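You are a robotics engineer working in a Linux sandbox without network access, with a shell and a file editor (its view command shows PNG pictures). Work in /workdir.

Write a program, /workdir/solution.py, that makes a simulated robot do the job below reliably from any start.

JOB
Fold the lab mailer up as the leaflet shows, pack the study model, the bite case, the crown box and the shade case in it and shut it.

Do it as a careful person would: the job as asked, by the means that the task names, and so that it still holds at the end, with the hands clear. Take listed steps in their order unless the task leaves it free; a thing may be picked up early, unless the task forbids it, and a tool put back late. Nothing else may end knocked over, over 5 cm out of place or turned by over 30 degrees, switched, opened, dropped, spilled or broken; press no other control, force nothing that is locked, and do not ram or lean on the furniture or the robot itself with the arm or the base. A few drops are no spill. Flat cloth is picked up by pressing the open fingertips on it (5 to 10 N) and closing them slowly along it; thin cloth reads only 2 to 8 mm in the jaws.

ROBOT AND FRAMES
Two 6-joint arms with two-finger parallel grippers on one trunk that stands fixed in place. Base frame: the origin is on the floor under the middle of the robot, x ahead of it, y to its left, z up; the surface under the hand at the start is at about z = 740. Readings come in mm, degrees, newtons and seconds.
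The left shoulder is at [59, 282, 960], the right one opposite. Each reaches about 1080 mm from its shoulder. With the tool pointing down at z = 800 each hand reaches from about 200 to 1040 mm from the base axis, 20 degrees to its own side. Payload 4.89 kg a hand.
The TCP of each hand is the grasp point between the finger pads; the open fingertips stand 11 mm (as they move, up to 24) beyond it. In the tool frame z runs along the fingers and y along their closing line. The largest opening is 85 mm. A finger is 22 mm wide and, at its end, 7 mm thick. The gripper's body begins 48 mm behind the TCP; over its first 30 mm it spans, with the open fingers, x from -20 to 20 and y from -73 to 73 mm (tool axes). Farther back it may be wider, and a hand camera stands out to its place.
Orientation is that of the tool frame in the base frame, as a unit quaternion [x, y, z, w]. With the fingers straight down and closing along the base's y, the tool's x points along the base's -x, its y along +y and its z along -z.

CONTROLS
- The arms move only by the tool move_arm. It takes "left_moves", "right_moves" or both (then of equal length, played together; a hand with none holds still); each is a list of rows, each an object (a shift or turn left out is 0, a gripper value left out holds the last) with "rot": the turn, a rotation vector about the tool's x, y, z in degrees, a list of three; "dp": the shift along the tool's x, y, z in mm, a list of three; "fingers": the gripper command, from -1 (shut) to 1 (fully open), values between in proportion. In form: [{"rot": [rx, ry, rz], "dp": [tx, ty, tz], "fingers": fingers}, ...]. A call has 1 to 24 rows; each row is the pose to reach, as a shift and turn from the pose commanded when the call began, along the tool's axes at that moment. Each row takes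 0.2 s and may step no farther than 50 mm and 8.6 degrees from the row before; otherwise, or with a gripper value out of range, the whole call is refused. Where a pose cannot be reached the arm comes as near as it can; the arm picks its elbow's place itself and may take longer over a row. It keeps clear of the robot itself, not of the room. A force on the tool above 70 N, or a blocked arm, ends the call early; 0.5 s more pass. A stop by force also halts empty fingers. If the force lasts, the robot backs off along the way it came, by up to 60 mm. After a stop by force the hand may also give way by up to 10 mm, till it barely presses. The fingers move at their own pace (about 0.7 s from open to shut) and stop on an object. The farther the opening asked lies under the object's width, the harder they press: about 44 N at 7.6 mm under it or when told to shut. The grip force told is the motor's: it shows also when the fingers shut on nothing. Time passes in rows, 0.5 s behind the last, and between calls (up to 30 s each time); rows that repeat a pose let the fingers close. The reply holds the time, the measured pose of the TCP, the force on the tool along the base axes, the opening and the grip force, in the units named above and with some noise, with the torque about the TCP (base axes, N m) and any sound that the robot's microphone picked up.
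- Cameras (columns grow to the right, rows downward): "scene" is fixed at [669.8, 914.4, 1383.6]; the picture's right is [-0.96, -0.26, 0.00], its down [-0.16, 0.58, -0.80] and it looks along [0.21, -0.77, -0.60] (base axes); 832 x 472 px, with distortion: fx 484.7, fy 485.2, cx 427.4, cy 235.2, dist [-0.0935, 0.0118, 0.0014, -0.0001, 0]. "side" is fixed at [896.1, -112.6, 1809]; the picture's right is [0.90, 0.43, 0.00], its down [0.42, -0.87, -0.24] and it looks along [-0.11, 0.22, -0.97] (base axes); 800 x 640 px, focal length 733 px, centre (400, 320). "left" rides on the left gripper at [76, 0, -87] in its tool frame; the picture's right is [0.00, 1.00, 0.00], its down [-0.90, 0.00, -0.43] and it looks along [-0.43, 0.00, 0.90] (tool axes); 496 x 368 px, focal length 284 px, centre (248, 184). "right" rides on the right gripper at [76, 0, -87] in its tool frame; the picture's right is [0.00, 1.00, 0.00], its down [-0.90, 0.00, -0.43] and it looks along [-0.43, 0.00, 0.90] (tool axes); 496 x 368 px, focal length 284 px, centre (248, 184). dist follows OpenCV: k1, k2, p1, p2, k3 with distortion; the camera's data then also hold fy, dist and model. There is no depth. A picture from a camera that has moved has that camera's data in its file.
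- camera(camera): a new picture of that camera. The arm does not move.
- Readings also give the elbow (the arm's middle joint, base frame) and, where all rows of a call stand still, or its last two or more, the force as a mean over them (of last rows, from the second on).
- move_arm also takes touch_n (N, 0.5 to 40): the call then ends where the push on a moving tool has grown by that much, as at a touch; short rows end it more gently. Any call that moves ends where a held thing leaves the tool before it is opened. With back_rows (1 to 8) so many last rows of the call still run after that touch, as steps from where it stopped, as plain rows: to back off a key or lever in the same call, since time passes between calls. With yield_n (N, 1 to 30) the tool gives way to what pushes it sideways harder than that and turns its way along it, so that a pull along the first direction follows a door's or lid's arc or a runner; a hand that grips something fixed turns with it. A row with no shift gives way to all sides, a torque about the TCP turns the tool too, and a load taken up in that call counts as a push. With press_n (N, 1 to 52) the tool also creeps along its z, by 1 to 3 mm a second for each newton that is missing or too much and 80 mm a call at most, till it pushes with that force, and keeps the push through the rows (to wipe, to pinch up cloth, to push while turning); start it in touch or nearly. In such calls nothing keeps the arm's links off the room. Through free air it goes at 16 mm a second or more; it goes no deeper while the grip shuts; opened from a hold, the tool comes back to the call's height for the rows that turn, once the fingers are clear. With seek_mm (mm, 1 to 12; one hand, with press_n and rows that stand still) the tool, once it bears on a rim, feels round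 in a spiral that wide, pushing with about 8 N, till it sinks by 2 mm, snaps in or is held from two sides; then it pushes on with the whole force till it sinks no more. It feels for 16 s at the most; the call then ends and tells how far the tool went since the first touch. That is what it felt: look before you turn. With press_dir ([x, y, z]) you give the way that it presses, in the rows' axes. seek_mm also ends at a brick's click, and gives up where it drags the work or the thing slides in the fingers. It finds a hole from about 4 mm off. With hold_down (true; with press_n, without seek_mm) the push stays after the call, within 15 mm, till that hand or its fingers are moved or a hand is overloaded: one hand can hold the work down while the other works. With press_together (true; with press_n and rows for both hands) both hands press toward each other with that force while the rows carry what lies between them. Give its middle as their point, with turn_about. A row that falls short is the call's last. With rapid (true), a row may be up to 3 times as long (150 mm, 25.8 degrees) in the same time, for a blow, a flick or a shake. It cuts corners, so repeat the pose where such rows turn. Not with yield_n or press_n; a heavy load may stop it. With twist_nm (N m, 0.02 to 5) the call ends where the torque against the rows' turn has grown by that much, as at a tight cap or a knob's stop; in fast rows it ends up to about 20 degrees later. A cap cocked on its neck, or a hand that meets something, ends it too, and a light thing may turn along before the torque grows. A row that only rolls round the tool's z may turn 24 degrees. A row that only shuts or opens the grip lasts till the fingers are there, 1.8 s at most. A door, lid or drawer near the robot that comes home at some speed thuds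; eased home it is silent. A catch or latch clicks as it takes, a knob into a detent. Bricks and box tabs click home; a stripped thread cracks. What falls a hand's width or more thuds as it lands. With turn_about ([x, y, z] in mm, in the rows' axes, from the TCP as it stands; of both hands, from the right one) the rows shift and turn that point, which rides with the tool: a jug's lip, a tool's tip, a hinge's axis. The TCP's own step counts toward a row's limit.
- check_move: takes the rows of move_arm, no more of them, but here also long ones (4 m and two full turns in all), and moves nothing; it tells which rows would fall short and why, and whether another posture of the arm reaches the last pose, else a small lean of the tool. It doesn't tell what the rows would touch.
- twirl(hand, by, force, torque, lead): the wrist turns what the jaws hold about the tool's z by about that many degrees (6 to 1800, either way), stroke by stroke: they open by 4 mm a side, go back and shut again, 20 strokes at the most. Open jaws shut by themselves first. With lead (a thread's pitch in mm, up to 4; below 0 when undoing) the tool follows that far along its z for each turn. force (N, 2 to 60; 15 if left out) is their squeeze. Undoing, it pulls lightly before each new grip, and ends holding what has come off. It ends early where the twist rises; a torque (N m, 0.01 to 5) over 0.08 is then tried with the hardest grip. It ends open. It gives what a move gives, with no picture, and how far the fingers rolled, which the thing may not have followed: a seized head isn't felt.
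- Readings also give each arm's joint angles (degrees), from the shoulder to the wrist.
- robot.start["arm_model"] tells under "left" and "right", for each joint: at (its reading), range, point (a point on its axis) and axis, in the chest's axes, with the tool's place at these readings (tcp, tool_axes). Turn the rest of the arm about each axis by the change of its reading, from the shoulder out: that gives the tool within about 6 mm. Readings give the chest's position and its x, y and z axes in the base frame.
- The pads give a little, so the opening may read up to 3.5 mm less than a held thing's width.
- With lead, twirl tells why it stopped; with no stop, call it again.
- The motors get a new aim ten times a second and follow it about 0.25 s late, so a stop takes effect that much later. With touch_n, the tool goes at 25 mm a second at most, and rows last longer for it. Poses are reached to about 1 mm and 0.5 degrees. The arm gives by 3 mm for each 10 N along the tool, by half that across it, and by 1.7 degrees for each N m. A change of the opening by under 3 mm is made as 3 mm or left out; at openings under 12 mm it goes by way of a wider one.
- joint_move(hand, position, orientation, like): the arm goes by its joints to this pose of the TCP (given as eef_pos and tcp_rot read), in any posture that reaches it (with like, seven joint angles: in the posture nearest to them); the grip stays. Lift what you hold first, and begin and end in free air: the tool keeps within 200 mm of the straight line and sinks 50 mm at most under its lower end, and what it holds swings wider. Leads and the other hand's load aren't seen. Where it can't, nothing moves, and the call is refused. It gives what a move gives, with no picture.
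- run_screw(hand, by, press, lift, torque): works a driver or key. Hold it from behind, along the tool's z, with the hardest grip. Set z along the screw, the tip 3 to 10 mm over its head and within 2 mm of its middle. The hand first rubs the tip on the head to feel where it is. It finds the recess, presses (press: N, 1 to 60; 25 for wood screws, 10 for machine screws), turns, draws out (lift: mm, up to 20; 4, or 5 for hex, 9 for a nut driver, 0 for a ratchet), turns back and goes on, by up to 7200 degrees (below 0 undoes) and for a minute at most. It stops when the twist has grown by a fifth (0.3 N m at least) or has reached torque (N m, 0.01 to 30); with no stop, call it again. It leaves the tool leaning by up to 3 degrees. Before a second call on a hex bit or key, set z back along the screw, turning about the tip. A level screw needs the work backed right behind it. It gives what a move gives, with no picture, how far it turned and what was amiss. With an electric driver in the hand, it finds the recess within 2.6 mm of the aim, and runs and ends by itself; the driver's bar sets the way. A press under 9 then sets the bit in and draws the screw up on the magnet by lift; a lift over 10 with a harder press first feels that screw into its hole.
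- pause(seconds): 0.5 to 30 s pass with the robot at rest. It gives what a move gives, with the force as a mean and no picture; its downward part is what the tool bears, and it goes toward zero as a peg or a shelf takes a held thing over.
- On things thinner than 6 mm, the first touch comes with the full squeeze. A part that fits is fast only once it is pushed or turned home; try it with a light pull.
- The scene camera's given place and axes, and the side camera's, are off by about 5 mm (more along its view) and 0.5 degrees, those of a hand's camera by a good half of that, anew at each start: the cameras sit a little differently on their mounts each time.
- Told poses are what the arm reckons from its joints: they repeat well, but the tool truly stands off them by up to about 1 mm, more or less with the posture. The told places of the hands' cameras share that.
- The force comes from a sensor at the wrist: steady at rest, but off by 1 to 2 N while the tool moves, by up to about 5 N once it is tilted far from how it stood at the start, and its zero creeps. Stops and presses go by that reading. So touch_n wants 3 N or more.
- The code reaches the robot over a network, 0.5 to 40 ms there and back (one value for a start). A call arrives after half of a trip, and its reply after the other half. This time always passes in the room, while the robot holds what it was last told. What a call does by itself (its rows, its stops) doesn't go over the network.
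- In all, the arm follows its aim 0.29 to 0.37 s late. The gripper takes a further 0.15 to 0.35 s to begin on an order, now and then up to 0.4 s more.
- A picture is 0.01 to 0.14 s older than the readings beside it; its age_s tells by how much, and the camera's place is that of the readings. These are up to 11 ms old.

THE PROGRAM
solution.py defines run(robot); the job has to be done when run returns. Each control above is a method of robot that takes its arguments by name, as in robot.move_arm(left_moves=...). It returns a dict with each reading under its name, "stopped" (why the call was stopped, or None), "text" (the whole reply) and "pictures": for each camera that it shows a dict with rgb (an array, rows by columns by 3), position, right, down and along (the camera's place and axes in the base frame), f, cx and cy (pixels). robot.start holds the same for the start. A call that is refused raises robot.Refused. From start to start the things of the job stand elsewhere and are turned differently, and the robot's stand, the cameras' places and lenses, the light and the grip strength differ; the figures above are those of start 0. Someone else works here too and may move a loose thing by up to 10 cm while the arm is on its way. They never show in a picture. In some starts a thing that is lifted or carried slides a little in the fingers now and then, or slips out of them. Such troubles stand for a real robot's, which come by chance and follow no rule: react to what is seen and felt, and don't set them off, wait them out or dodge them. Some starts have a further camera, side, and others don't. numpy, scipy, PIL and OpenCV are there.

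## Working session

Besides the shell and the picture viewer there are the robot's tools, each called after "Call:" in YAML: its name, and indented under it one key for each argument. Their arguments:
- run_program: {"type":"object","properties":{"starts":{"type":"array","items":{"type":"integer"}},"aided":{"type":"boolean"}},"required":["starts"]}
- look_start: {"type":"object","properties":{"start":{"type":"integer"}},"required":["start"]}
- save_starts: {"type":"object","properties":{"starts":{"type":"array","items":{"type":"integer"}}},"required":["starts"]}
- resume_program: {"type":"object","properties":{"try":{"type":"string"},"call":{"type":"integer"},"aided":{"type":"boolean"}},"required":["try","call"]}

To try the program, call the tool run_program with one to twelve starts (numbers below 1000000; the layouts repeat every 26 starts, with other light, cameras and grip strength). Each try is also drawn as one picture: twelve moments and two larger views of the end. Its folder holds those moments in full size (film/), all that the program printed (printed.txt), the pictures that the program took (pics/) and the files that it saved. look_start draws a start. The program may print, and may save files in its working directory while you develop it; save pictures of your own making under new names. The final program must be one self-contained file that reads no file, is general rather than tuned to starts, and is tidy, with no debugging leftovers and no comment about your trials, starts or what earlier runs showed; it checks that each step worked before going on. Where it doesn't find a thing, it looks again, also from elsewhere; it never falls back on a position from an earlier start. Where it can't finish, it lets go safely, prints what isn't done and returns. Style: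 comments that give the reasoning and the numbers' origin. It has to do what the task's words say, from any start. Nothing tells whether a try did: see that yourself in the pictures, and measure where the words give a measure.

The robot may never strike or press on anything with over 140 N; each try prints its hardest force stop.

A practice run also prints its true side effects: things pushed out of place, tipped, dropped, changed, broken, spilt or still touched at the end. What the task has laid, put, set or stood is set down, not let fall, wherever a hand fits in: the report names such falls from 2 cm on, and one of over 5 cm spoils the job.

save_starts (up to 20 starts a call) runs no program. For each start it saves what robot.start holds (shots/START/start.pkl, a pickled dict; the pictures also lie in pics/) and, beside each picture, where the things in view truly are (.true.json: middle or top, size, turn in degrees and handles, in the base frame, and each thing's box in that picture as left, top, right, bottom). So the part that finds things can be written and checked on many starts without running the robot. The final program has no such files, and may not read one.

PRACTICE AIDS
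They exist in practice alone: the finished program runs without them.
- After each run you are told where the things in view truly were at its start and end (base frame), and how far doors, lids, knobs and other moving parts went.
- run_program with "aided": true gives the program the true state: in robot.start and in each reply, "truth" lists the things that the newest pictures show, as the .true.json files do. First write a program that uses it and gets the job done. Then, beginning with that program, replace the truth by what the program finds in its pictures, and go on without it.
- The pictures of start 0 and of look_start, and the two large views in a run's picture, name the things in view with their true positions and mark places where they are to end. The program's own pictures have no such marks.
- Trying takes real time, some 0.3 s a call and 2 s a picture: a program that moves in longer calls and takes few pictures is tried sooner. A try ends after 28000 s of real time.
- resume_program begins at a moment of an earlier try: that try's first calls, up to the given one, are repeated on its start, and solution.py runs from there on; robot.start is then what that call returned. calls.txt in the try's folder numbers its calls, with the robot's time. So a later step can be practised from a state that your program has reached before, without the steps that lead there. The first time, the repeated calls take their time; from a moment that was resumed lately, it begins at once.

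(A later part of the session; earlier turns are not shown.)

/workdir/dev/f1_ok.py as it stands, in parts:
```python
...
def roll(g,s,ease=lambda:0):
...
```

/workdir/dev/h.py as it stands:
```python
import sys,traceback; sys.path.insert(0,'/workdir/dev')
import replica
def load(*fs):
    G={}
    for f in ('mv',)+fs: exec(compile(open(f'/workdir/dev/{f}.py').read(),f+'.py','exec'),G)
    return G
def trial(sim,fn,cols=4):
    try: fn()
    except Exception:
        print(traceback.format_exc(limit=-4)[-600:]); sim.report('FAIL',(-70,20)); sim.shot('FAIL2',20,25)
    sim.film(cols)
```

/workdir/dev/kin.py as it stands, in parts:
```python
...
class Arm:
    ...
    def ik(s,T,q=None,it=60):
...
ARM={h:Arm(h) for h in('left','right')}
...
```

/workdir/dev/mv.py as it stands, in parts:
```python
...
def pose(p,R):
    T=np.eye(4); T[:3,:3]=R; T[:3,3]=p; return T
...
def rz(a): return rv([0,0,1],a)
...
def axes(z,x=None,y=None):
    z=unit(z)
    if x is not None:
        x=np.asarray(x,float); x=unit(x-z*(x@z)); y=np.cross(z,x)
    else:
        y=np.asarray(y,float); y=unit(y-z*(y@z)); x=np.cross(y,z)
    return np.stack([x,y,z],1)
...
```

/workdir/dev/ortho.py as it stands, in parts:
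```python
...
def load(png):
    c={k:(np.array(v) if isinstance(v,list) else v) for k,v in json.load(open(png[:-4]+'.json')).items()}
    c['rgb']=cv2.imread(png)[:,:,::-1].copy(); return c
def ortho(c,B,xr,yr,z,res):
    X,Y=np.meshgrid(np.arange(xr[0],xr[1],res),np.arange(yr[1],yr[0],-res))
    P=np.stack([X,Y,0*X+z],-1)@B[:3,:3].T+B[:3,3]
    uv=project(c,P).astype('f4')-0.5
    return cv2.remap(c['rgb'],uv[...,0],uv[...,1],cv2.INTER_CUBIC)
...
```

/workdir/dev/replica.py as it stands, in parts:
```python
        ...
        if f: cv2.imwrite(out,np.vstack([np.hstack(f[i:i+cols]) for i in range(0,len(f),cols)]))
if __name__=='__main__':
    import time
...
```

View /workdir/start0/pics/000_scene.png

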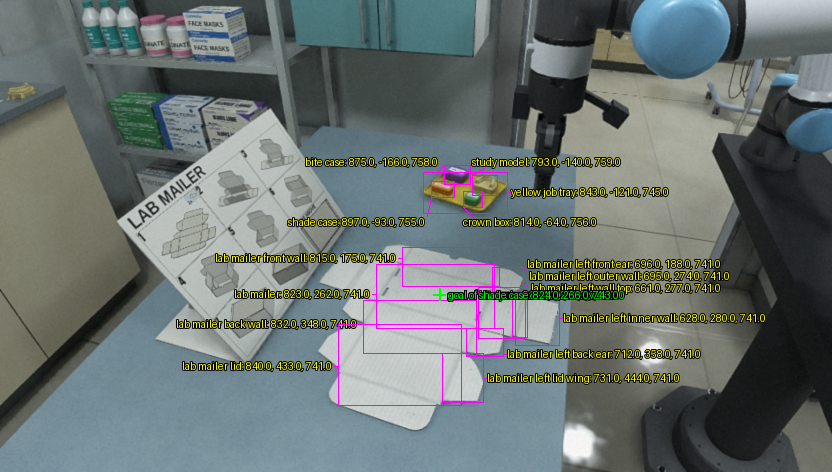

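View /workdir/start0/pics/000_side.png

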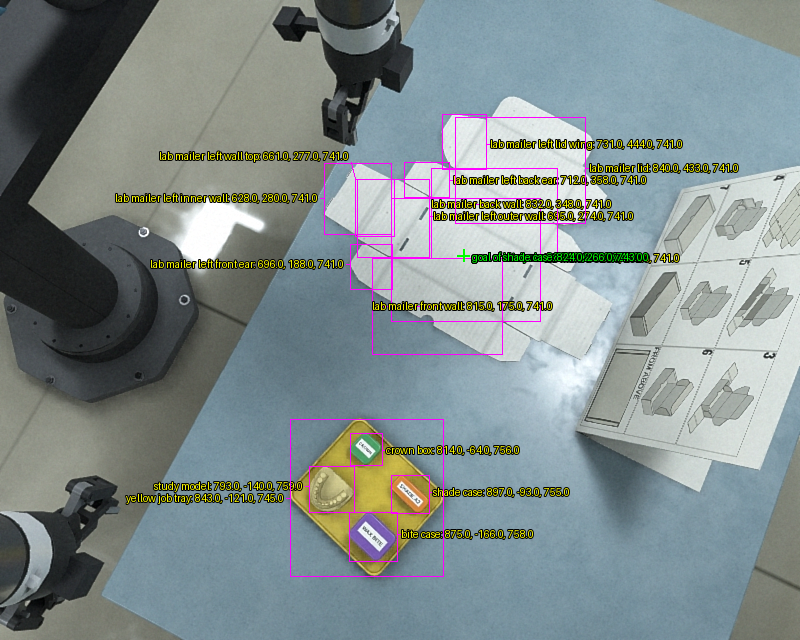

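```bash
cd /workdir && python dev/ortho.py && python - <<'E'
import json,glob
for i in (0,3):
    t=json.load(open(glob.glob(f'shots/{i}/pics/*side.true.json')[0]))
    th=t['things'] if isinstance(t,dict) else t
    for x in th:
        if 'mailer ' not in x['name']: print({k:v for k,v in x.items() if k!='box'})
E
cat dev/lib.py | head -40; ls; ls runs | tail -5
```

```text
{'name': 'lab mailer', 'centre': [823.0, 262.0, 741.0], 'size': [196.0, 113.0, 3.0], 'yaw': -5.0, 'tilt': 0, 'foot_top_z': [740.0, 743.0]}
{'name': 'study model', 'centre': [793.0, -140.0, 759.0], 'size': [58.0, 52.0, 26.0], 'yaw': -17.0, 'tilt': 0, 'foot_top_z': [746.0, 772.0]}
{'name': 'bite case', 'centre': [875.0, -166.0, 758.0], 'size': [56.0, 44.0, 24.0], 'yaw': -17.0, 'tilt': 0, 'foot_top_z': [746.0, 770.0]}
{'name': 'crown box', 'centre': [814.0, -64.0, 756.0], 'size': [36.0, 36.0, 20.0], 'yaw': -17.0, 'tilt': 0, 'foot_top_z': [746.0, 766.0]}
{'name': 'shade case', 'centre': [897.0, -93.0, 755.0], 'size': [56.0, 26.0, 18.0], 'yaw': -17.0, 'tilt': 0, 'foot_top_z': [746.0, 764.0]}
{'name': 'yellow job tray', 'centre': [843.0, -121.0, 745.0], 'size': [170.0, 150.0, 11.0], 'yaw': -17.0, 'tilt': 0, 'foot_top_z': [740.0, 751.0]}
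{'name': 'lab mailer', 'centre': [766.0, 206.0, 741.0], 'size': [196.0, 113.0, 3.0], 'yaw': -100.0, 'tilt': 0, 'foot_top_z': [740.0, 743.0]}
{'name': 'study model', 'centre': [845.0, -141.0, 759.0], 'size': [58.0, 52.0, 26.0], 'yaw': 115.0, 'tilt': 0, 'foot_top_z': [746.0, 772.0]}
{'name': 'bite case', 'centre': [810.0, -62.0, 758.0], 'size': [56.0, 44.0, 24.0], 'yaw': 115.0, 'tilt': 0, 'foot_top_z': [746.0, 770.0]}
{'name': 'crown box', 'centre': [774.0, -175.0, 756.0], 'size': [36.0, 36.0, 20.0], 'yaw': 115.0, 'tilt': 0, 'foot_top_z': [746.0, 766.0]}
{'name': 'shade case', 'centre': [741.0, -94.0, 755.0], 'size': [56.0, 26.0, 18.0], 'yaw': 115.0, 'tilt': 0, 'foot_top_z': [746.0, 764.0]}
import numpy as np, cv2, pickle
from scipy.spatial.transform import Rotation as Rot, Slerp
np.set_printoptions(precision=1, suppress=True, linewidth=200)
def unit(v):
    v=np.asarray(v,float); return v/np.linalg.norm(v)
def pose(p,R):
    T=np.eye(4); T[:3,:3]=R; T[:3,3]=p; return T
def rz(a): return Rot.from_euler('z',a,degrees=True).as_matrix()
def rv(ax,a): return Rot.from_rotvec(unit(ax)*np.radians(a)).as_matrix()
def axes(z,x=None,y=None):
    z=unit(z)
    if x is not None:
        x=np.asarray(x,float); x=unit(x-z*(x@z)); y=np.cross(z,x)
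    else:
        y=np.asarray(y,float); y=unit(y-z*(y@z)); x=np.cross(y,z)
    return np.stack([x,y,z],1)
def between(A,B,t):
    r=Rot.from_matrix(A[:3,:3].T@B[:3,:3]).as_rotvec()
    return pose(A[:3,3]*(1-t)+B[:3,3]*t,A[:3,:3]@Rot.from_rotvec(r*t).as_matrix())
def gap(A,B):
    return np.linalg.norm(A[:3,3]-B[:3,3]),np.degrees(Rot.from_matrix(A[:3,:3].T@B[:3,:3]).magnitude())
class Rig:
    def __init__(s,robot):
        s.r=robot; s.last=robot.start; s.cmd={h:s.meas(h) for h in('left','right')}; s.n=0; s.truth={}; s.take(robot.start)
    def meas(s,h): return pose(s.last[h+'_eef_pos'],Rot.from_quat(s.last[h+'_tcp_rot']).as_matrix())
    def F(s,h): return np.array(s.last[h+'_force'])
    def take(s,rep):
        if 'left_eef_pos' in rep: s.last=rep
        t=rep.get('truth')
        if t:
            if isinstance(t,dict): t=t.get('things',t)
            for x in t: s.truth[x['name']]=x
        return rep
    def cam(s,c):
        s.n+=1
        rep=s.r.camera(camera=c); s.take(rep); return rep['pictures'][c]
    def rows(s,h,Ts,fs):
        inv=np.linalg.inv(s.cmd[h]); out=[]
        for T,f in zip(Ts,fs):
            D=inv@T; row={'dp':D[:3,3].tolist(),'rot':Rot.from_matrix(D[:3,:3]).as_rotvec(degrees=True).tolist()}
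dev
geo0.py
mk.sh
mont.py
pics
runs
shots
solution.py
start0
v
031_start23
032_start23
033_start23
034_start23
035_start23
```

View /workdir/v/a.png

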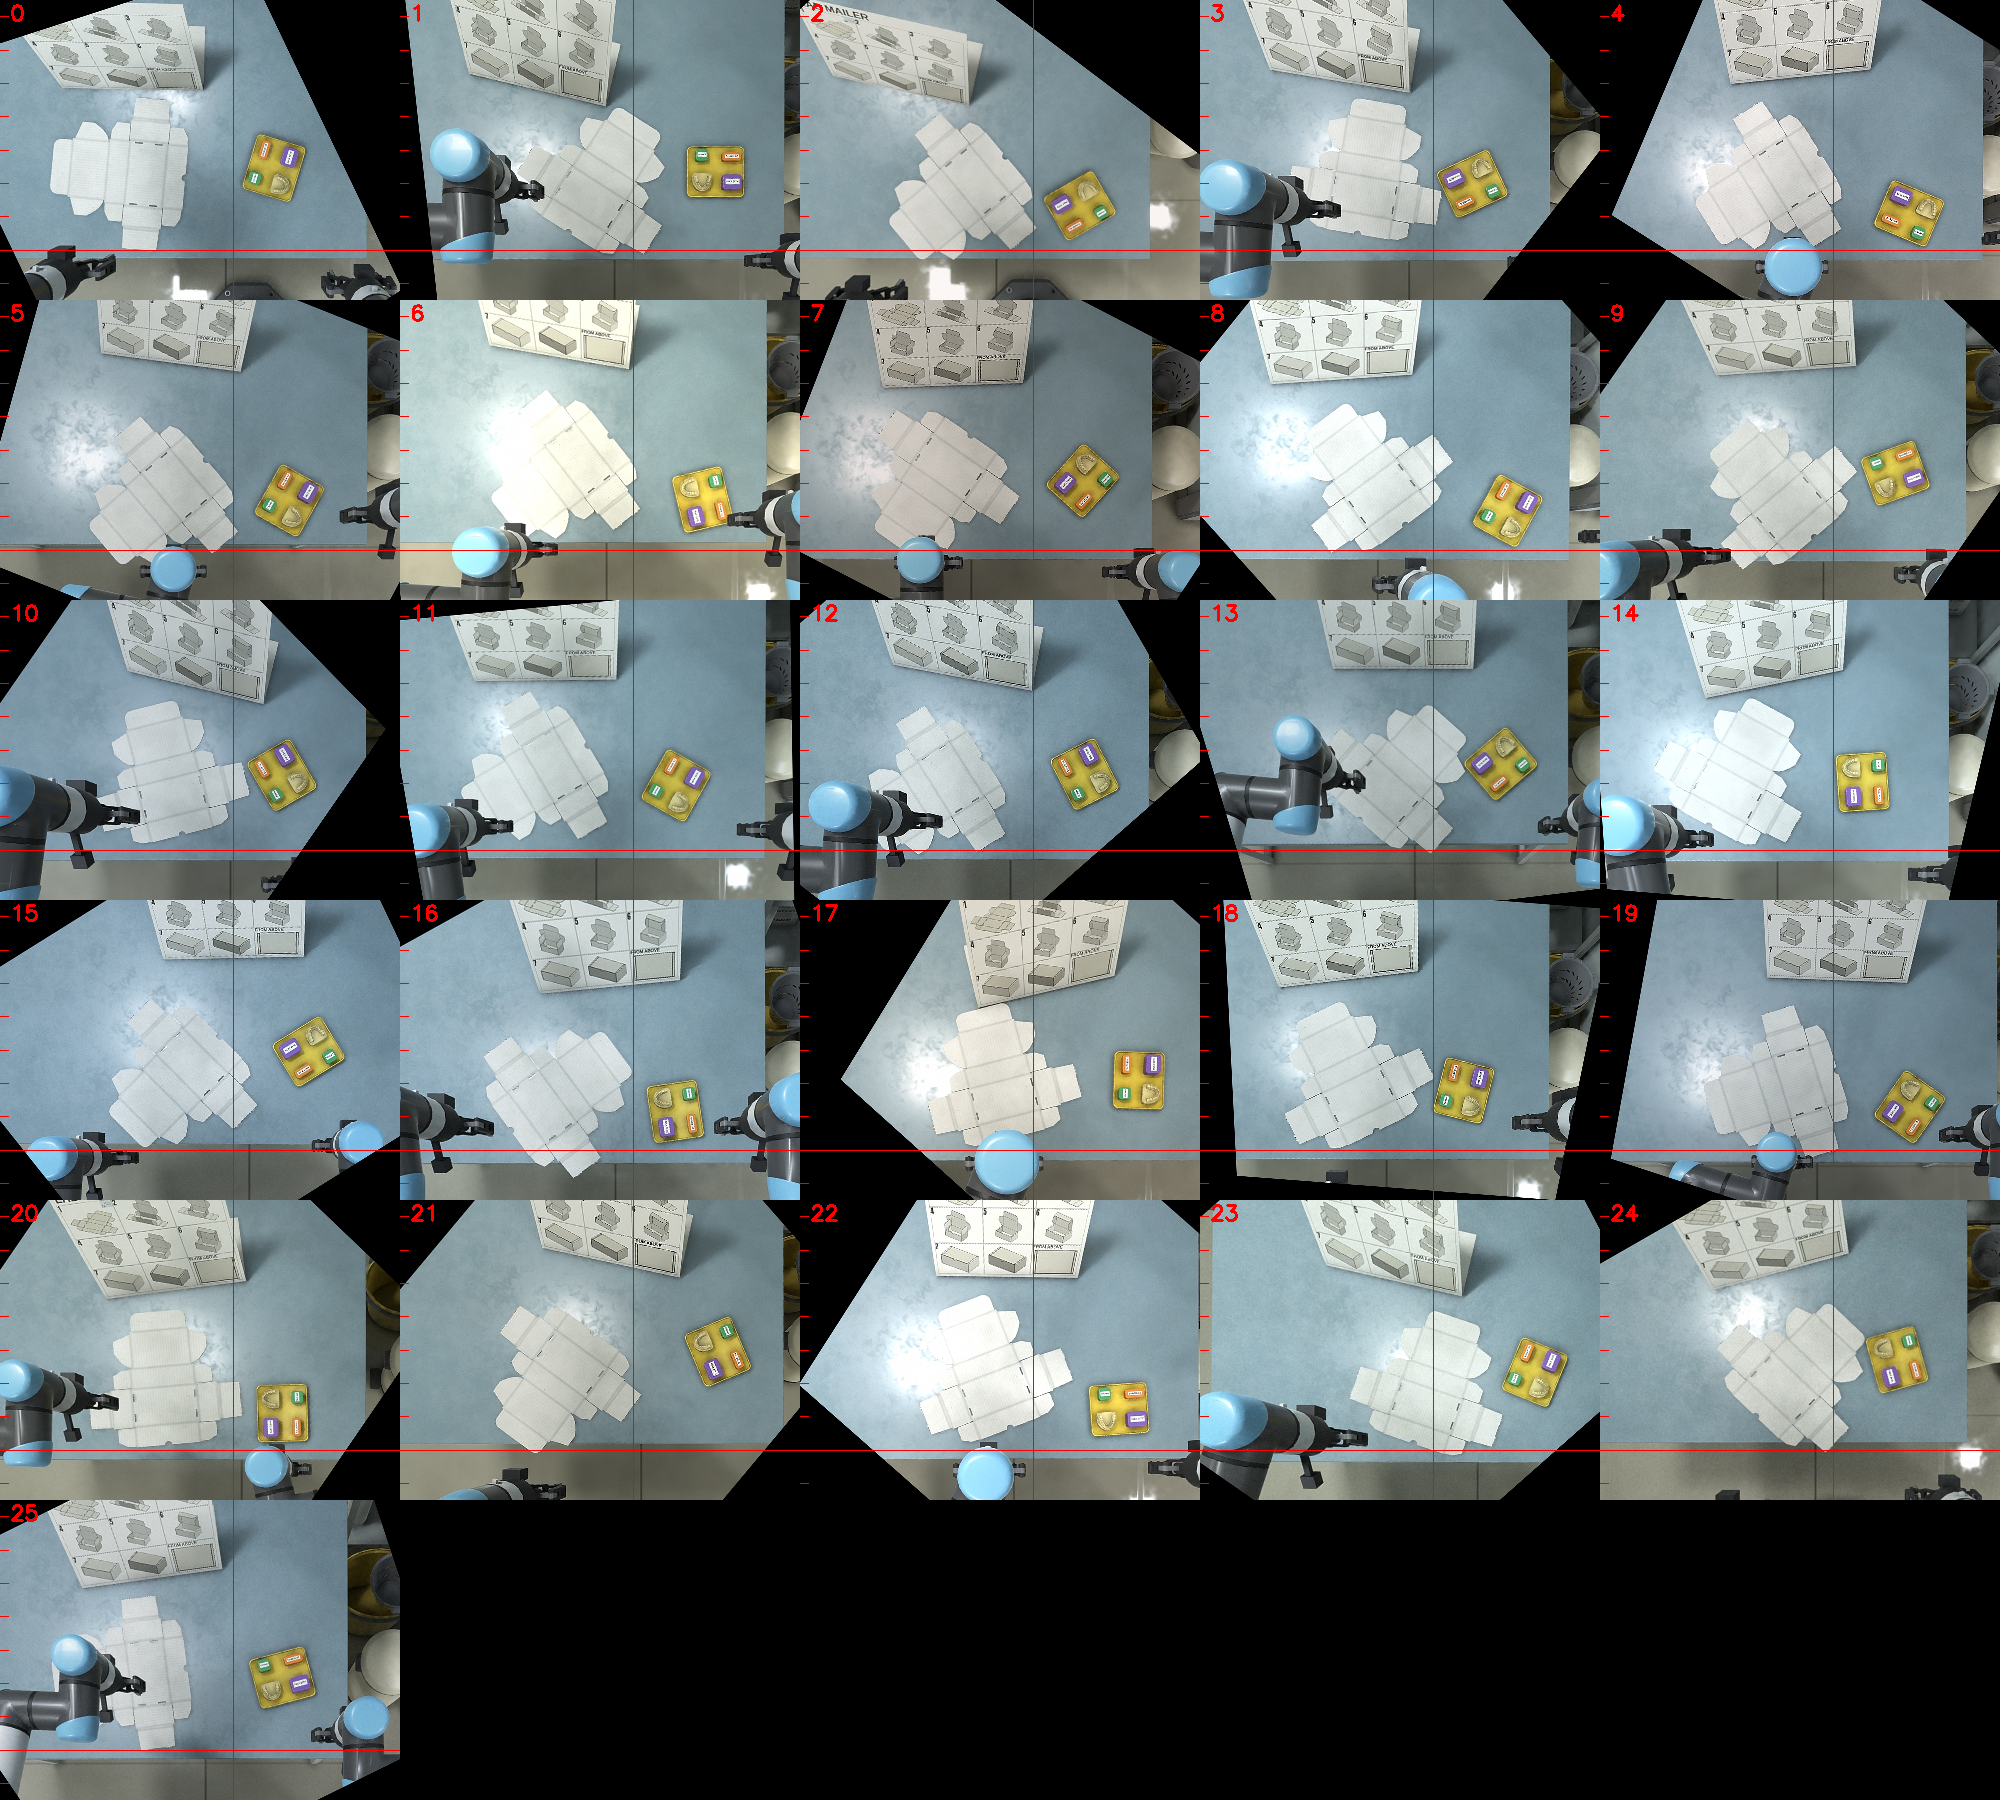

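```bash
cd /workdir && python - <<'E'
import sys; sys.path.insert(0,'dev')
from kin import *
for h in ARM:
    a=ARM[h]; print(h,a.at); print(np.c_[a.pt,a.ax*10,a.rng])
# max x for vertical tool at tip z=740 / 790
for z in (764,810):
  for y in (-200,0,100,200,300,400):
    q=None;best=None
    for x in range(500,1100,10):
        q,g=ARM['right'].ik(pose([x,y,z],axes([0,0,-1],x=[-1,0,0])),q)
        if g[0]<.5 and q[2]>14: best=x,q.round()
    print(z,y,best, best and np.hypot(best[0]-60,y+420).round())
for i in range(26):
    s=pickle.load(open(f'shots/{i}/start.pkl','rb')); m=s['arm_model']['right']
    print(i,s['chest position'],np.round(m['point'][0]),np.round(m['point'][1]),np.array(s['chest axes'])[0],list(s['pictures']))
E
```

```text
left [  0.6  16.2  86.5 102.7  90.    0.6]
[[  59.9  420.   960.1    0.     0.   -10.  -170.   170. ]
 [  58.4  282.   960.1    0.1   10.     0.   -95.   112. ]
 [ 178.4  411.7 1368.2    0.1   10.     0.     2.   164. ]
 [ 560.7  407.7 1281.7   -0.1  -10.     0.   -66.   273. ]
 [ 559.4  280.7 1281.7   10.    -0.1   -0.  -170.   170. ]
 [ 659.3  279.6 1181.7    0.     0.    10.  -175.   175. ]]
right [ -0.6  11.1  96.3 107.5  90.   -0.6]
[[  59.9 -420.   960.1    0.     0.    10.  -170.   170. ]
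 [  61.4 -282.   960.1    0.1   10.     0.   -95.   112. ]
 [ 141.8 -413.9 1377.1    0.1   10.     0.     2.   164. ]
 [ 515.9 -418.  1260.    -0.1  -10.     0.   -66.   273. ]
 [ 517.3 -291.1 1260.   -10.     0.1   -0.  -170.   170. ]
 [ 617.4 -292.2 1160.1    0.    -0.   -10.  -175.   175. ]]
764 -200 (950, array([ 5., 79., 17., 95., 90.,  5.])) 917.0
764 0 (870, array([19., 77., 21., 97., 90., 19.])) 912.0
764 100 (810, array([26., 77., 20., 97., 90., 26.])) 913.0
764 200 (730, array([34., 77., 20., 97., 90., 34.])) 913.0
764 300 (630, array([43., 79., 15., 95., 90., 43.])) 918.0
764 400 None None
810 -200 (940, array([ 6., 73., 22., 95., 90.,  6.])) 907.0
810 0 (870, array([19., 75., 17., 92., 90., 19.])) 912.0
810 100 (810, array([26., 75., 17., 92., 90., 26.])) 913.0
810 200 (730, array([34., 75., 17., 92., 90., 34.])) 913.0
810 300 (620, array([44., 75., 17., 93., 90., 44.])) 912.0
810 400 None None
0 [-0.1, -0.0, 960.1] [  60. -420.    0.] [  62. -282.    0.] [ 1. -0.  0.] ['scene', 'right', 'left', 'side']
1 [0.1, 0.3, 959.9] [  60. -420.    0.] [  65. -282.    0.] [1. 0. 0.] ['scene', 'right', 'left', 'side']
2 [-0.0, -0.1, 960.1] [  60. -420.    0.] [  40. -284.    0.] [ 1. -0.  0.] ['scene', 'right', 'left', 'side']
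3 [-0.0, 0.0, 959.8] [  60. -420.    0.] [  50. -282.    0.] [ 1. -0.  0.] ['scene', 'right', 'left', 'side']
4 [-0.2, -0.0, 960.0] [  60. -420.    0.] [  76. -283.    0.] [ 1. -0.  0.] ['scene', 'right', 'left', 'side']
5 [-0.0, -0.1, 959.8] [  60. -420.    0.] [  52. -282.    0.] [ 1. -0.  0.] ['scene', 'right', 'left', 'side']
6 [-0.1, -0.3, 959.9] [  60. -420.    0.] [  56. -282.    0.] [ 1. -0.  0.] ['scene', 'right', 'left', 'side']
7 [0.1, 0.1, 959.9] [  60. -420.    0.] [  31. -285.    0.] [ 1. -0.  0.] ['scene', 'right', 'left', 'side']
8 [0.1, 0.1, 960.0] [  60. -420.    0.] [  58. -282.    0.] [ 1. -0.  0.] ['scene', 'right', 'left', 'side']
9 [0.0, -0.0, 960.2] [  60. -420.    0.] [  44. -283.    0.] [ 1. -0.  0.] ['scene', 'right', 'left', 'side']
10 [-0.0, -0.1, 959.8] [  60. -420.    0.] [  29. -286.    0.] [ 1. -0.  0.] ['scene', 'right', 'left', 'side']
11 [-0.1, 0.0, 960.1] [  60. -420.    0.] [  56. -282.    0.] [ 1. -0.  0.] ['scene', 'right', 'left', 'side']
12 [-0.1, -0.2, 960.0] [  60. -420.    0.] [  63. -282.    0.] [ 1. -0.  0.] ['scene', 'right', 'left', 'side']
13 [0.0, -0.1, 960.1] [  60. -420.    0.] [  68. -282.    0.] [ 1. -0.  0.] ['scene', 'right', 'left', 'side']
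14 [0.1, -0.1, 960.0] [  60. -420.    0.] [  27. -286.    0.] [ 1. -0.  0.] ['scene', 'right', 'left', 'side']
15 [0.3, -0.0, 960.0] [  60. -420.    0.] [  59. -282.    0.] [ 1. -0.  0.] ['scene', 'right', 'left', 'side']
16 [0.0, 0.2, 960.0] [  60. -420.    0.] [  53. -282.    0.] [ 1. -0.  0.] ['scene', 'right', 'left', 'side']
17 [0.0, -0.0, 960.0] [  60. -420.    0.] [  94. -286.    0.] [1. 0. 0.] ['scene', 'right', 'left', 'side']
18 [0.1, 0.0, 960.0] [  60. -420.    0.] [  39. -284.    0.] [ 1. -0.  0.] ['scene', 'right', 'left', 'side']
19 [-0.0, -0.1, 959.9] [  60. -420.    0.] [  63. -282.    0.] [ 1. -0.  0.] ['scene', 'right', 'left', 'side']
20 [0.1, 0.0, 960.0] [  60. -420.    0.] [  30. -285.    0.] [ 1. -0.  0.] ['scene', 'right', 'left', 'side']
21 [-0.1, -0.1, 959.9] [  60. -420.    0.] [  85. -284.    0.] [ 1. -0.  0.] ['scene', 'right', 'left', 'side']
22 [-0.1, -0.1, 960.0] [  60. -420.    0.] [  58. -282.    0.] [ 1. -0.  0.] ['scene', 'right', 'left', 'side']
23 [0.1, 0.1, 960.1] [  60. -420.    0.] [  89. -285.    0.] [1. 0. 0.] ['scene', 'right', 'left', 'side']
24 [0.0, 0.0, 959.8] [  60. -420.    0.] [  44. -283.    0.] [ 1. -0.  0.] ['scene', 'right', 'left', 'side']
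25 [0.0, -0.0, 960.1] [  60. -420.    0.] [  58. -282.    0.] [ 1. -0.  0.] ['scene', 'right', 'left', 'side']
```

```bash
cd /workdir && cat > dev/p1.py <<'E'
HALF=[(95,-117.4),(122.5,-114),(148.5,-99.5),(148.5,-56.5),(159.3,-56.5),(166.1,-52.5),(226.5,-49.5),(226.5,49.5),(166.1,52.5),(159.3,56.5),(148.5,56.5),(148.5,99.5),(122.5,114),(95,117.4),(100,122),(110,128),(120,139),(139.5,168),(139.5,204),(87,222),(82.5,227),(82.5,262),(79,274),(71,281),(60,283)]
OUTLINE=np.array(HALF+[(-x,y) for x,y in HALF[::-1]])
def along(poly,step):
    return np.concatenate([np.linspace(a,b,int(np.linalg.norm(b-a)//step)+1,endpoint=False) for a,b in zip(poly,np.roll(poly,-1,0))])
NOOK={'front':(148.5+4.4,-56.5-11),'back':(148.5+4.4,56.5+11),'tuck':(82.5+4.4,227+8)}
CAGES=[(((a,s),(b,-s)))[::k] for a,b in(('front','back'),('front','tuck')) for s in(1,-1) for k in(1,-1)]
def nook(name,s,play=0):
    x,y=NOOK[name]; return np.array([s*(x+play),y+np.sign(y)*play,0])
def placed(P,pts):
    """points of the card (n x 2) at poses (... x 3), as complex numbers"""
    return (P[...,:1]+1j*P[...,1:2])+np.exp(1j*np.radians(P[...,2:]))*(pts[:,0]+1j*pts[:,1])
def route(start,goal,edge,tray,seed=0):
    rim=along(OUTLINE,45); AX=np.array([60+420j,60-420j])
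    def off_tray(z):
        z=(z-tray[0]-1j*tray[1])*np.exp(-1j*np.radians(tray[2]))
        return np.maximum(abs(z.real)-85,abs(z.imag)-75)
    keep=min(25,off_tray(placed(start,rim)).min()); tips=np.array([nook(*c,3) for cage in CAGES for c in cage])
    over=lambda v:np.maximum(v,0)
    def cost(V):
        W=np.concatenate([np.tile(start,(len(V),1,1)),V,np.tile(goal,(len(V),1,1))],1)
        P=W[:,:-1,None]+np.diff(W,axis=1)[:,:,None]*np.linspace(0,1,9)[:,None]
        Z=placed(P,rim); way=abs(np.diff(Z,axis=2))
        c=way.sum(2).max(-1).sum(1)*.1+over(keep-off_tray(Z).min((1,2,3)))*20
        c+=(way*over(Z.real[:,:,1:]-edge-400)).sum((1,2)).max(-1)*.1
        c+=over(edge+45-placed(P,np.array([[0,58]])).real.min((1,2,3)))*20+over(edge-100-Z.real.min((1,2,3)))*2
        T=placed(P,tips).reshape(*P.shape[:3],-1,2); D=T-AX
        t=np.clip(((T[...,::-1]-AX)/D).real,0,1); apart=abs(T[...,::-1]-AX-t*D)
        bad=over(abs(D)-890)+over(210-apart)+over(35-off_tray(T))+over(T.real-edge-390)
        back=over(np.diff(T.real,axis=2))*(T.real[:,:,:-1]<edge+18)
        leg=(bad.max(2)+back.sum(2)).sum(-1)*10
        K=len(CAGES); sw=60*(1-np.eye(K))
        tot=leg[:,0,:,None,None]+leg[:,1,None,:,None]+leg[:,2,None,None,:]+sw[:,:,None]+sw[None]
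        tot=tot.reshape(len(V),-1)
        return c+tot.min(1),np.array(np.unravel_index(tot.argmin(1),(K,K,K))).T,W
    rng=np.random.default_rng(seed); mean=np.linspace(start,goal,4)[1:3]; sd=np.array([70,70,35.]); elite=mean[None]
    for i in range(30):
        V=np.concatenate([elite,elite[rng.integers(len(elite),size=250)]+rng.normal(size=(250,2,3))*sd*.88**i])
        c,k,W=cost(V); best=np.argsort(c)[:20]; elite=V[best]
    b=best[0]
    return W[b],[CAGES[j] for j in k[b]],c[b]
E
cat > dev/tp.py <<'E'
from h import *
import json,glob,time
G=load('p1'); globals().update(G)
def layout(i):
    t=json.load(open(glob.glob(f'/workdir/shots/{i}/pics/*side.true.json')[0])); th=t['things'] if isinstance(t,dict) else t
    d={x['name']:x for x in th}; f=lambda n:np.array([*d[n]['centre'][:2],d[n]['yaw']])
    return f('lab mailer'),f('yellow job tray')
def edge_of(i):
    import ortho
    s=pickle.load(open(f'/workdir/shots/{i}/start.pkl','rb'))
    im=ortho.ortho(s['pictures']['side'],pose([0,0,740],rz(-90)),(-500,400),(520,680),0,1).astype(float)
    b=im[...,2]-im[...,0]; d=np.median(b[:-4]-b[4:],1); return 680-d.argmax()-2
if __name__=='__main__':
  for i in range(26):
    b,tr=layout(i); e=edge_of(i); t=time.time()
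    W,c,cost=route(b,np.array([e+45,260,-90.]),e,tr)
    print(i,e,'%.0f'%cost,' '.join(str(w.round().astype(int)) for w in W),' '.join('/'.join(n[0]+'+-'[s<0] for n,s in k) for k in c),'%.1f'%(time.time()-t))
E
cd dev && python tp.py
```

```text
0 576 366 [823 262  -5] [711 261  -6] [705 170 -24] [621 260 -90] t+/f- t+/f- t-/f+ 0.4
1 572 152 [ 751  136 -122] [ 641  144 -122] [ 622  167 -104] [617 260 -90] f-/b+ f-/b+ f-/b+ 0.4
2 575 177 [805 176  40] [733 179  39] [704 169 -24] [620 260 -90] t+/f- t+/f- t-/f+ 0.4Traceback (most recent call last):
  File "/workdir/dev/tp.py", line 15, in <module>
    b,tr=layout(i); e=edge_of(i); t=time.time()
         ~~~~~~^^^
  File "/workdir/dev/tp.py", line 7, in layout
    return f('lab mailer'),f('yellow job tray')
                           ~^^^^^^^^^^^^^^^^^^^
  File "/workdir/dev/tp.py", line 6, in <lambda>
    d={x['name']:x for x in th}; f=lambda n:np.array([*d[n]['centre'][:2],d[n]['yaw']])
                                                       ~^^^
KeyError: 'yellow job tray'
```

```bash
cd /workdir/dev && python - <<'E'
import re
s=open('tp.py').read()
s=s.replace("""    t=json.load(open(glob.glob(f'/workdir/shots/{i}/pics/*side.true.json')[0])); th=t['things'] if isinstance(t,dict) else t
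    d={x['name']:x for x in th}; f=lambda n:np.array([*d[n]['centre'][:2],d[n]['yaw']])
""","""    d=truth(i); f=lambda n:np.array([*d[n]['centre'][:2],d[n]['yaw']])
    if 'yellow job tray' not in d: d['yellow job tray']=dict(centre=np.mean([d[n]['centre'] for n in('study model','bite case','crown box','shade case')],0),yaw=d['bite case']['yaw'])
""").replace("def layout(i):","""def truth(i):
    d={}
    for p in glob.glob(f'/workdir/shots/{i}/pics/*.true.json'):
        t=json.load(open(p)); d.update({x['name']:x for x in (t['things'] if isinstance(t,dict) else t)})
    return d
def layout(i):""")
open('tp.py','w').write(s)
E
python tp.py
```

```text
0 576 366 [823 262  -5] [711 261  -6] [705 170 -24] [621 260 -90] t+/f- t+/f- t-/f+ 0.4
1 572 152 [ 751  136 -122] [ 641  144 -122] [ 622  167 -104] [617 260 -90] f-/b+ f-/b+ f-/b+ 0.4
2 575 177 [805 176  40] [733 179  39] [704 169 -24] [620 260 -90] t+/f- t+/f- t-/f+ 0.4
3 569 309 [ 766  206 -100] [597 203 -97] [611 234 -92] [614 260 -90] f-/b+ f-/b+ f-/b+ 0.4
4 571 360 [828 140  32] [705 146  30] [705 147 -20] [616 260 -90] t+/f- t+/f- t-/f+ 0.4
5 618 125 [797 173  40] [777 155  28] [744 124 -27] [663 260 -90] t+/f- t+/f- b-/f+ 0.4
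6 624 242 [867 160  38] [768 144  41] [753  97 -26] [669 260 -90] t+/f- t+/f- b-/f+ 0.4
7 573 457 [847 263  55] [757 252  55] [702 173 -24] [618 260 -90] t+/f- t+/f- t-/f+ 0.4
8 572 178 [767 160 -53] [636 191 -57] [627 209 -69] [617 260 -90] b-/f+ b-/f+ b-/f+ 0.4
9 567 50 [733 133 -49] [632 186 -57] [614 231 -80] [612 260 -90] b-/f+ b-/f+ b-/f+ 0.4
10 570 277 [762 183 -76] [600 230 -84] [612 255 -89] [615 260 -90] b-/f+ b-/f+ b-/f+ 0.4
11 576 516 [849 233  31] [698 240  30] [687 190 -22] [621 260 -90] t+/f- t+/f- t-/f+ 0.4
12 573 257 [811 243  32] [702 238  32] [710 154 -22] [618 260 -90] t+/f- t+/f- b-/f+ 0.5
13 617 46 [ 779  148 -132] [ 705  183 -132] [ 667  215 -107] [662 260 -90] f-/b+ f-/b+ f-/b+ 0.5
14 567 447 [ 780  317 -119] [ 643  233 -101] [634 248 -98] [612 260 -90] b-/f+ b-/f+ b-/f+ 0.4
15 619 182 [860 131  45] [789 129  45] [744 120 -27] [664 260 -90] t+/f- t+/f- b-/f+ 0.4
16 561 34 [ 738  270 -144] [ 635  273 -126] [616 260 -96] [606 260 -90] f-/b+ f-/b+ f-/b+ 0.4
17 570 236 [754  88 -76] [609 144 -86] [612 175 -88] [615 260 -90] b-/f+ b-/f+ b-/f+ 0.4
18 573 225 [761 223 -64] [607 293 -80] [614 285 -85] [618 260 -90] b-/f+ b-/f+ b-/f+ 0.4
19 565 360 [810  95  17] [694 158   1] [700 153 -19] [610 260 -90] t+/f- t+/f- t-/f+ 0.4
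20 572 97 [733 200 -85] [604 212 -85] [607 235 -86] [617 260 -90] b-/f+ b-/f+ b-/f+ 0.4
21 620 142 [861 190  54] [804 181  53] [744 122 -27] [665 260 -90] t+/f- t+/f- b-/f+ 0.4
22 575 301 [771 107 -69] [603 185 -83] [614 234 -87] [620 260 -90] b-/f+ b-/f+ b-/f+ 0.4
23 565 184 [ 737   18 -109] [ 615   30 -109] [611 227 -98] [610 260 -90] f-/b+ f-/b+ f-/b+ 0.4
24 624 39 [ 784  154 -134] [ 717  215 -134] [ 669  256 -105] [669 260 -90] f-/b+ f-/b+ f-/b+ 0.4
25 574 407 [826 247   7] [706 310 -11] [705 166 -24] [619 260 -90] t+/f- t+/f- t-/f+ 0.4
```

```bash
cd /workdir && python - <<'E'
import pickle,cv2,numpy as np
ims=[]
for i in (0,6,22,7,13,17):
    s=pickle.load(open(f'shots/{i}/start.pkl','rb'))
    ims.append(np.vstack([s['pictures'][c]['rgb'][:,:,::-1] for c in('left','right')]))
    print(i,s['left_eef_pos'],{k:v for k,v in s['pictures']['left'].items() if k!='rgb'})
cv2.imwrite('v/a.png',np.vstack([np.hstack(ims[:3]),np.hstack(ims[3:])]))
E
```

```text
0 [659.5, 279.3, 1039.5] {'position': array([ 582.8,  279.9, 1126.9]), 'right': array([1.5e-03, 1.0e+00, 2.0e-04]), 'down': array([ 0.9026, -0.0015,  0.4303]), 'along': array([ 4.303e-01, -5.000e-04, -9.026e-01]), 'f': 283.8, 'cx': 248.0, 'cy': 184.0, 'age_s': 0.087}
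6 [602.1, 245.6, 996.3] {'position': array([ 525.5,  246.3, 1083.3]), 'right': array([ 1.0e-04,  1.0e+00, -1.4e-03]), 'down': array([9.029e-01, 4.000e-04, 4.299e-01]), 'along': array([ 0.4299, -0.0013, -0.9029]), 'f': 283.8, 'cx': 248.0, 'cy': 184.0, 'age_s': 0.107}
22 [548.0, 120.4, 1035.8] {'position': array([ 471.1,  120.8, 1122.7]), 'right': array([ 9.e-04,  1.e+00, -4.e-04]), 'down': array([ 9.018e-01, -6.000e-04,  4.321e-01]), 'along': array([ 4.321e-01, -8.000e-04, -9.018e-01]), 'f': 283.8, 'cx': 248.0, 'cy': 184.0, 'age_s': 0.023}
7 [548.2, 298.8, 1080.9] {'position': array([ 471.3,  299.4, 1167.8]), 'right': array([7.e-04, 1.e+00, 8.e-04]), 'down': array([ 0.9022, -0.0011,  0.4313]), 'along': array([ 4.313e-01,  5.000e-04, -9.022e-01]), 'f': 283.8, 'cx': 248.0, 'cy': 184.0, 'age_s': 0.029}
13 [700.3, 223.6, 1012.6] {'position': array([ 623.5,  224.1, 1099.6]), 'right': array([ 1.6e-03,  1.0e+00, -6.0e-04]), 'down': array([ 0.9024, -0.0012,  0.431 ]), 'along': array([ 0.431 , -0.0012, -0.9024]), 'f': 283.8, 'cx': 248.0, 'cy': 184.0, 'age_s': 0.024}
17 [551.8, 97.4, 1076.0] {'position': array([ 475. ,   98. , 1163.1]), 'right': array([-5.e-04,  1.e+00, -9.e-04]), 'down': array([9.021e-01, 8.000e-04, 4.316e-01]), 'along': array([ 4.316e-01, -7.000e-04, -9.021e-01]), 'f': 283.8, 'cx': 248.0, 'cy': 184.0, 'age_s': 0.02}
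```

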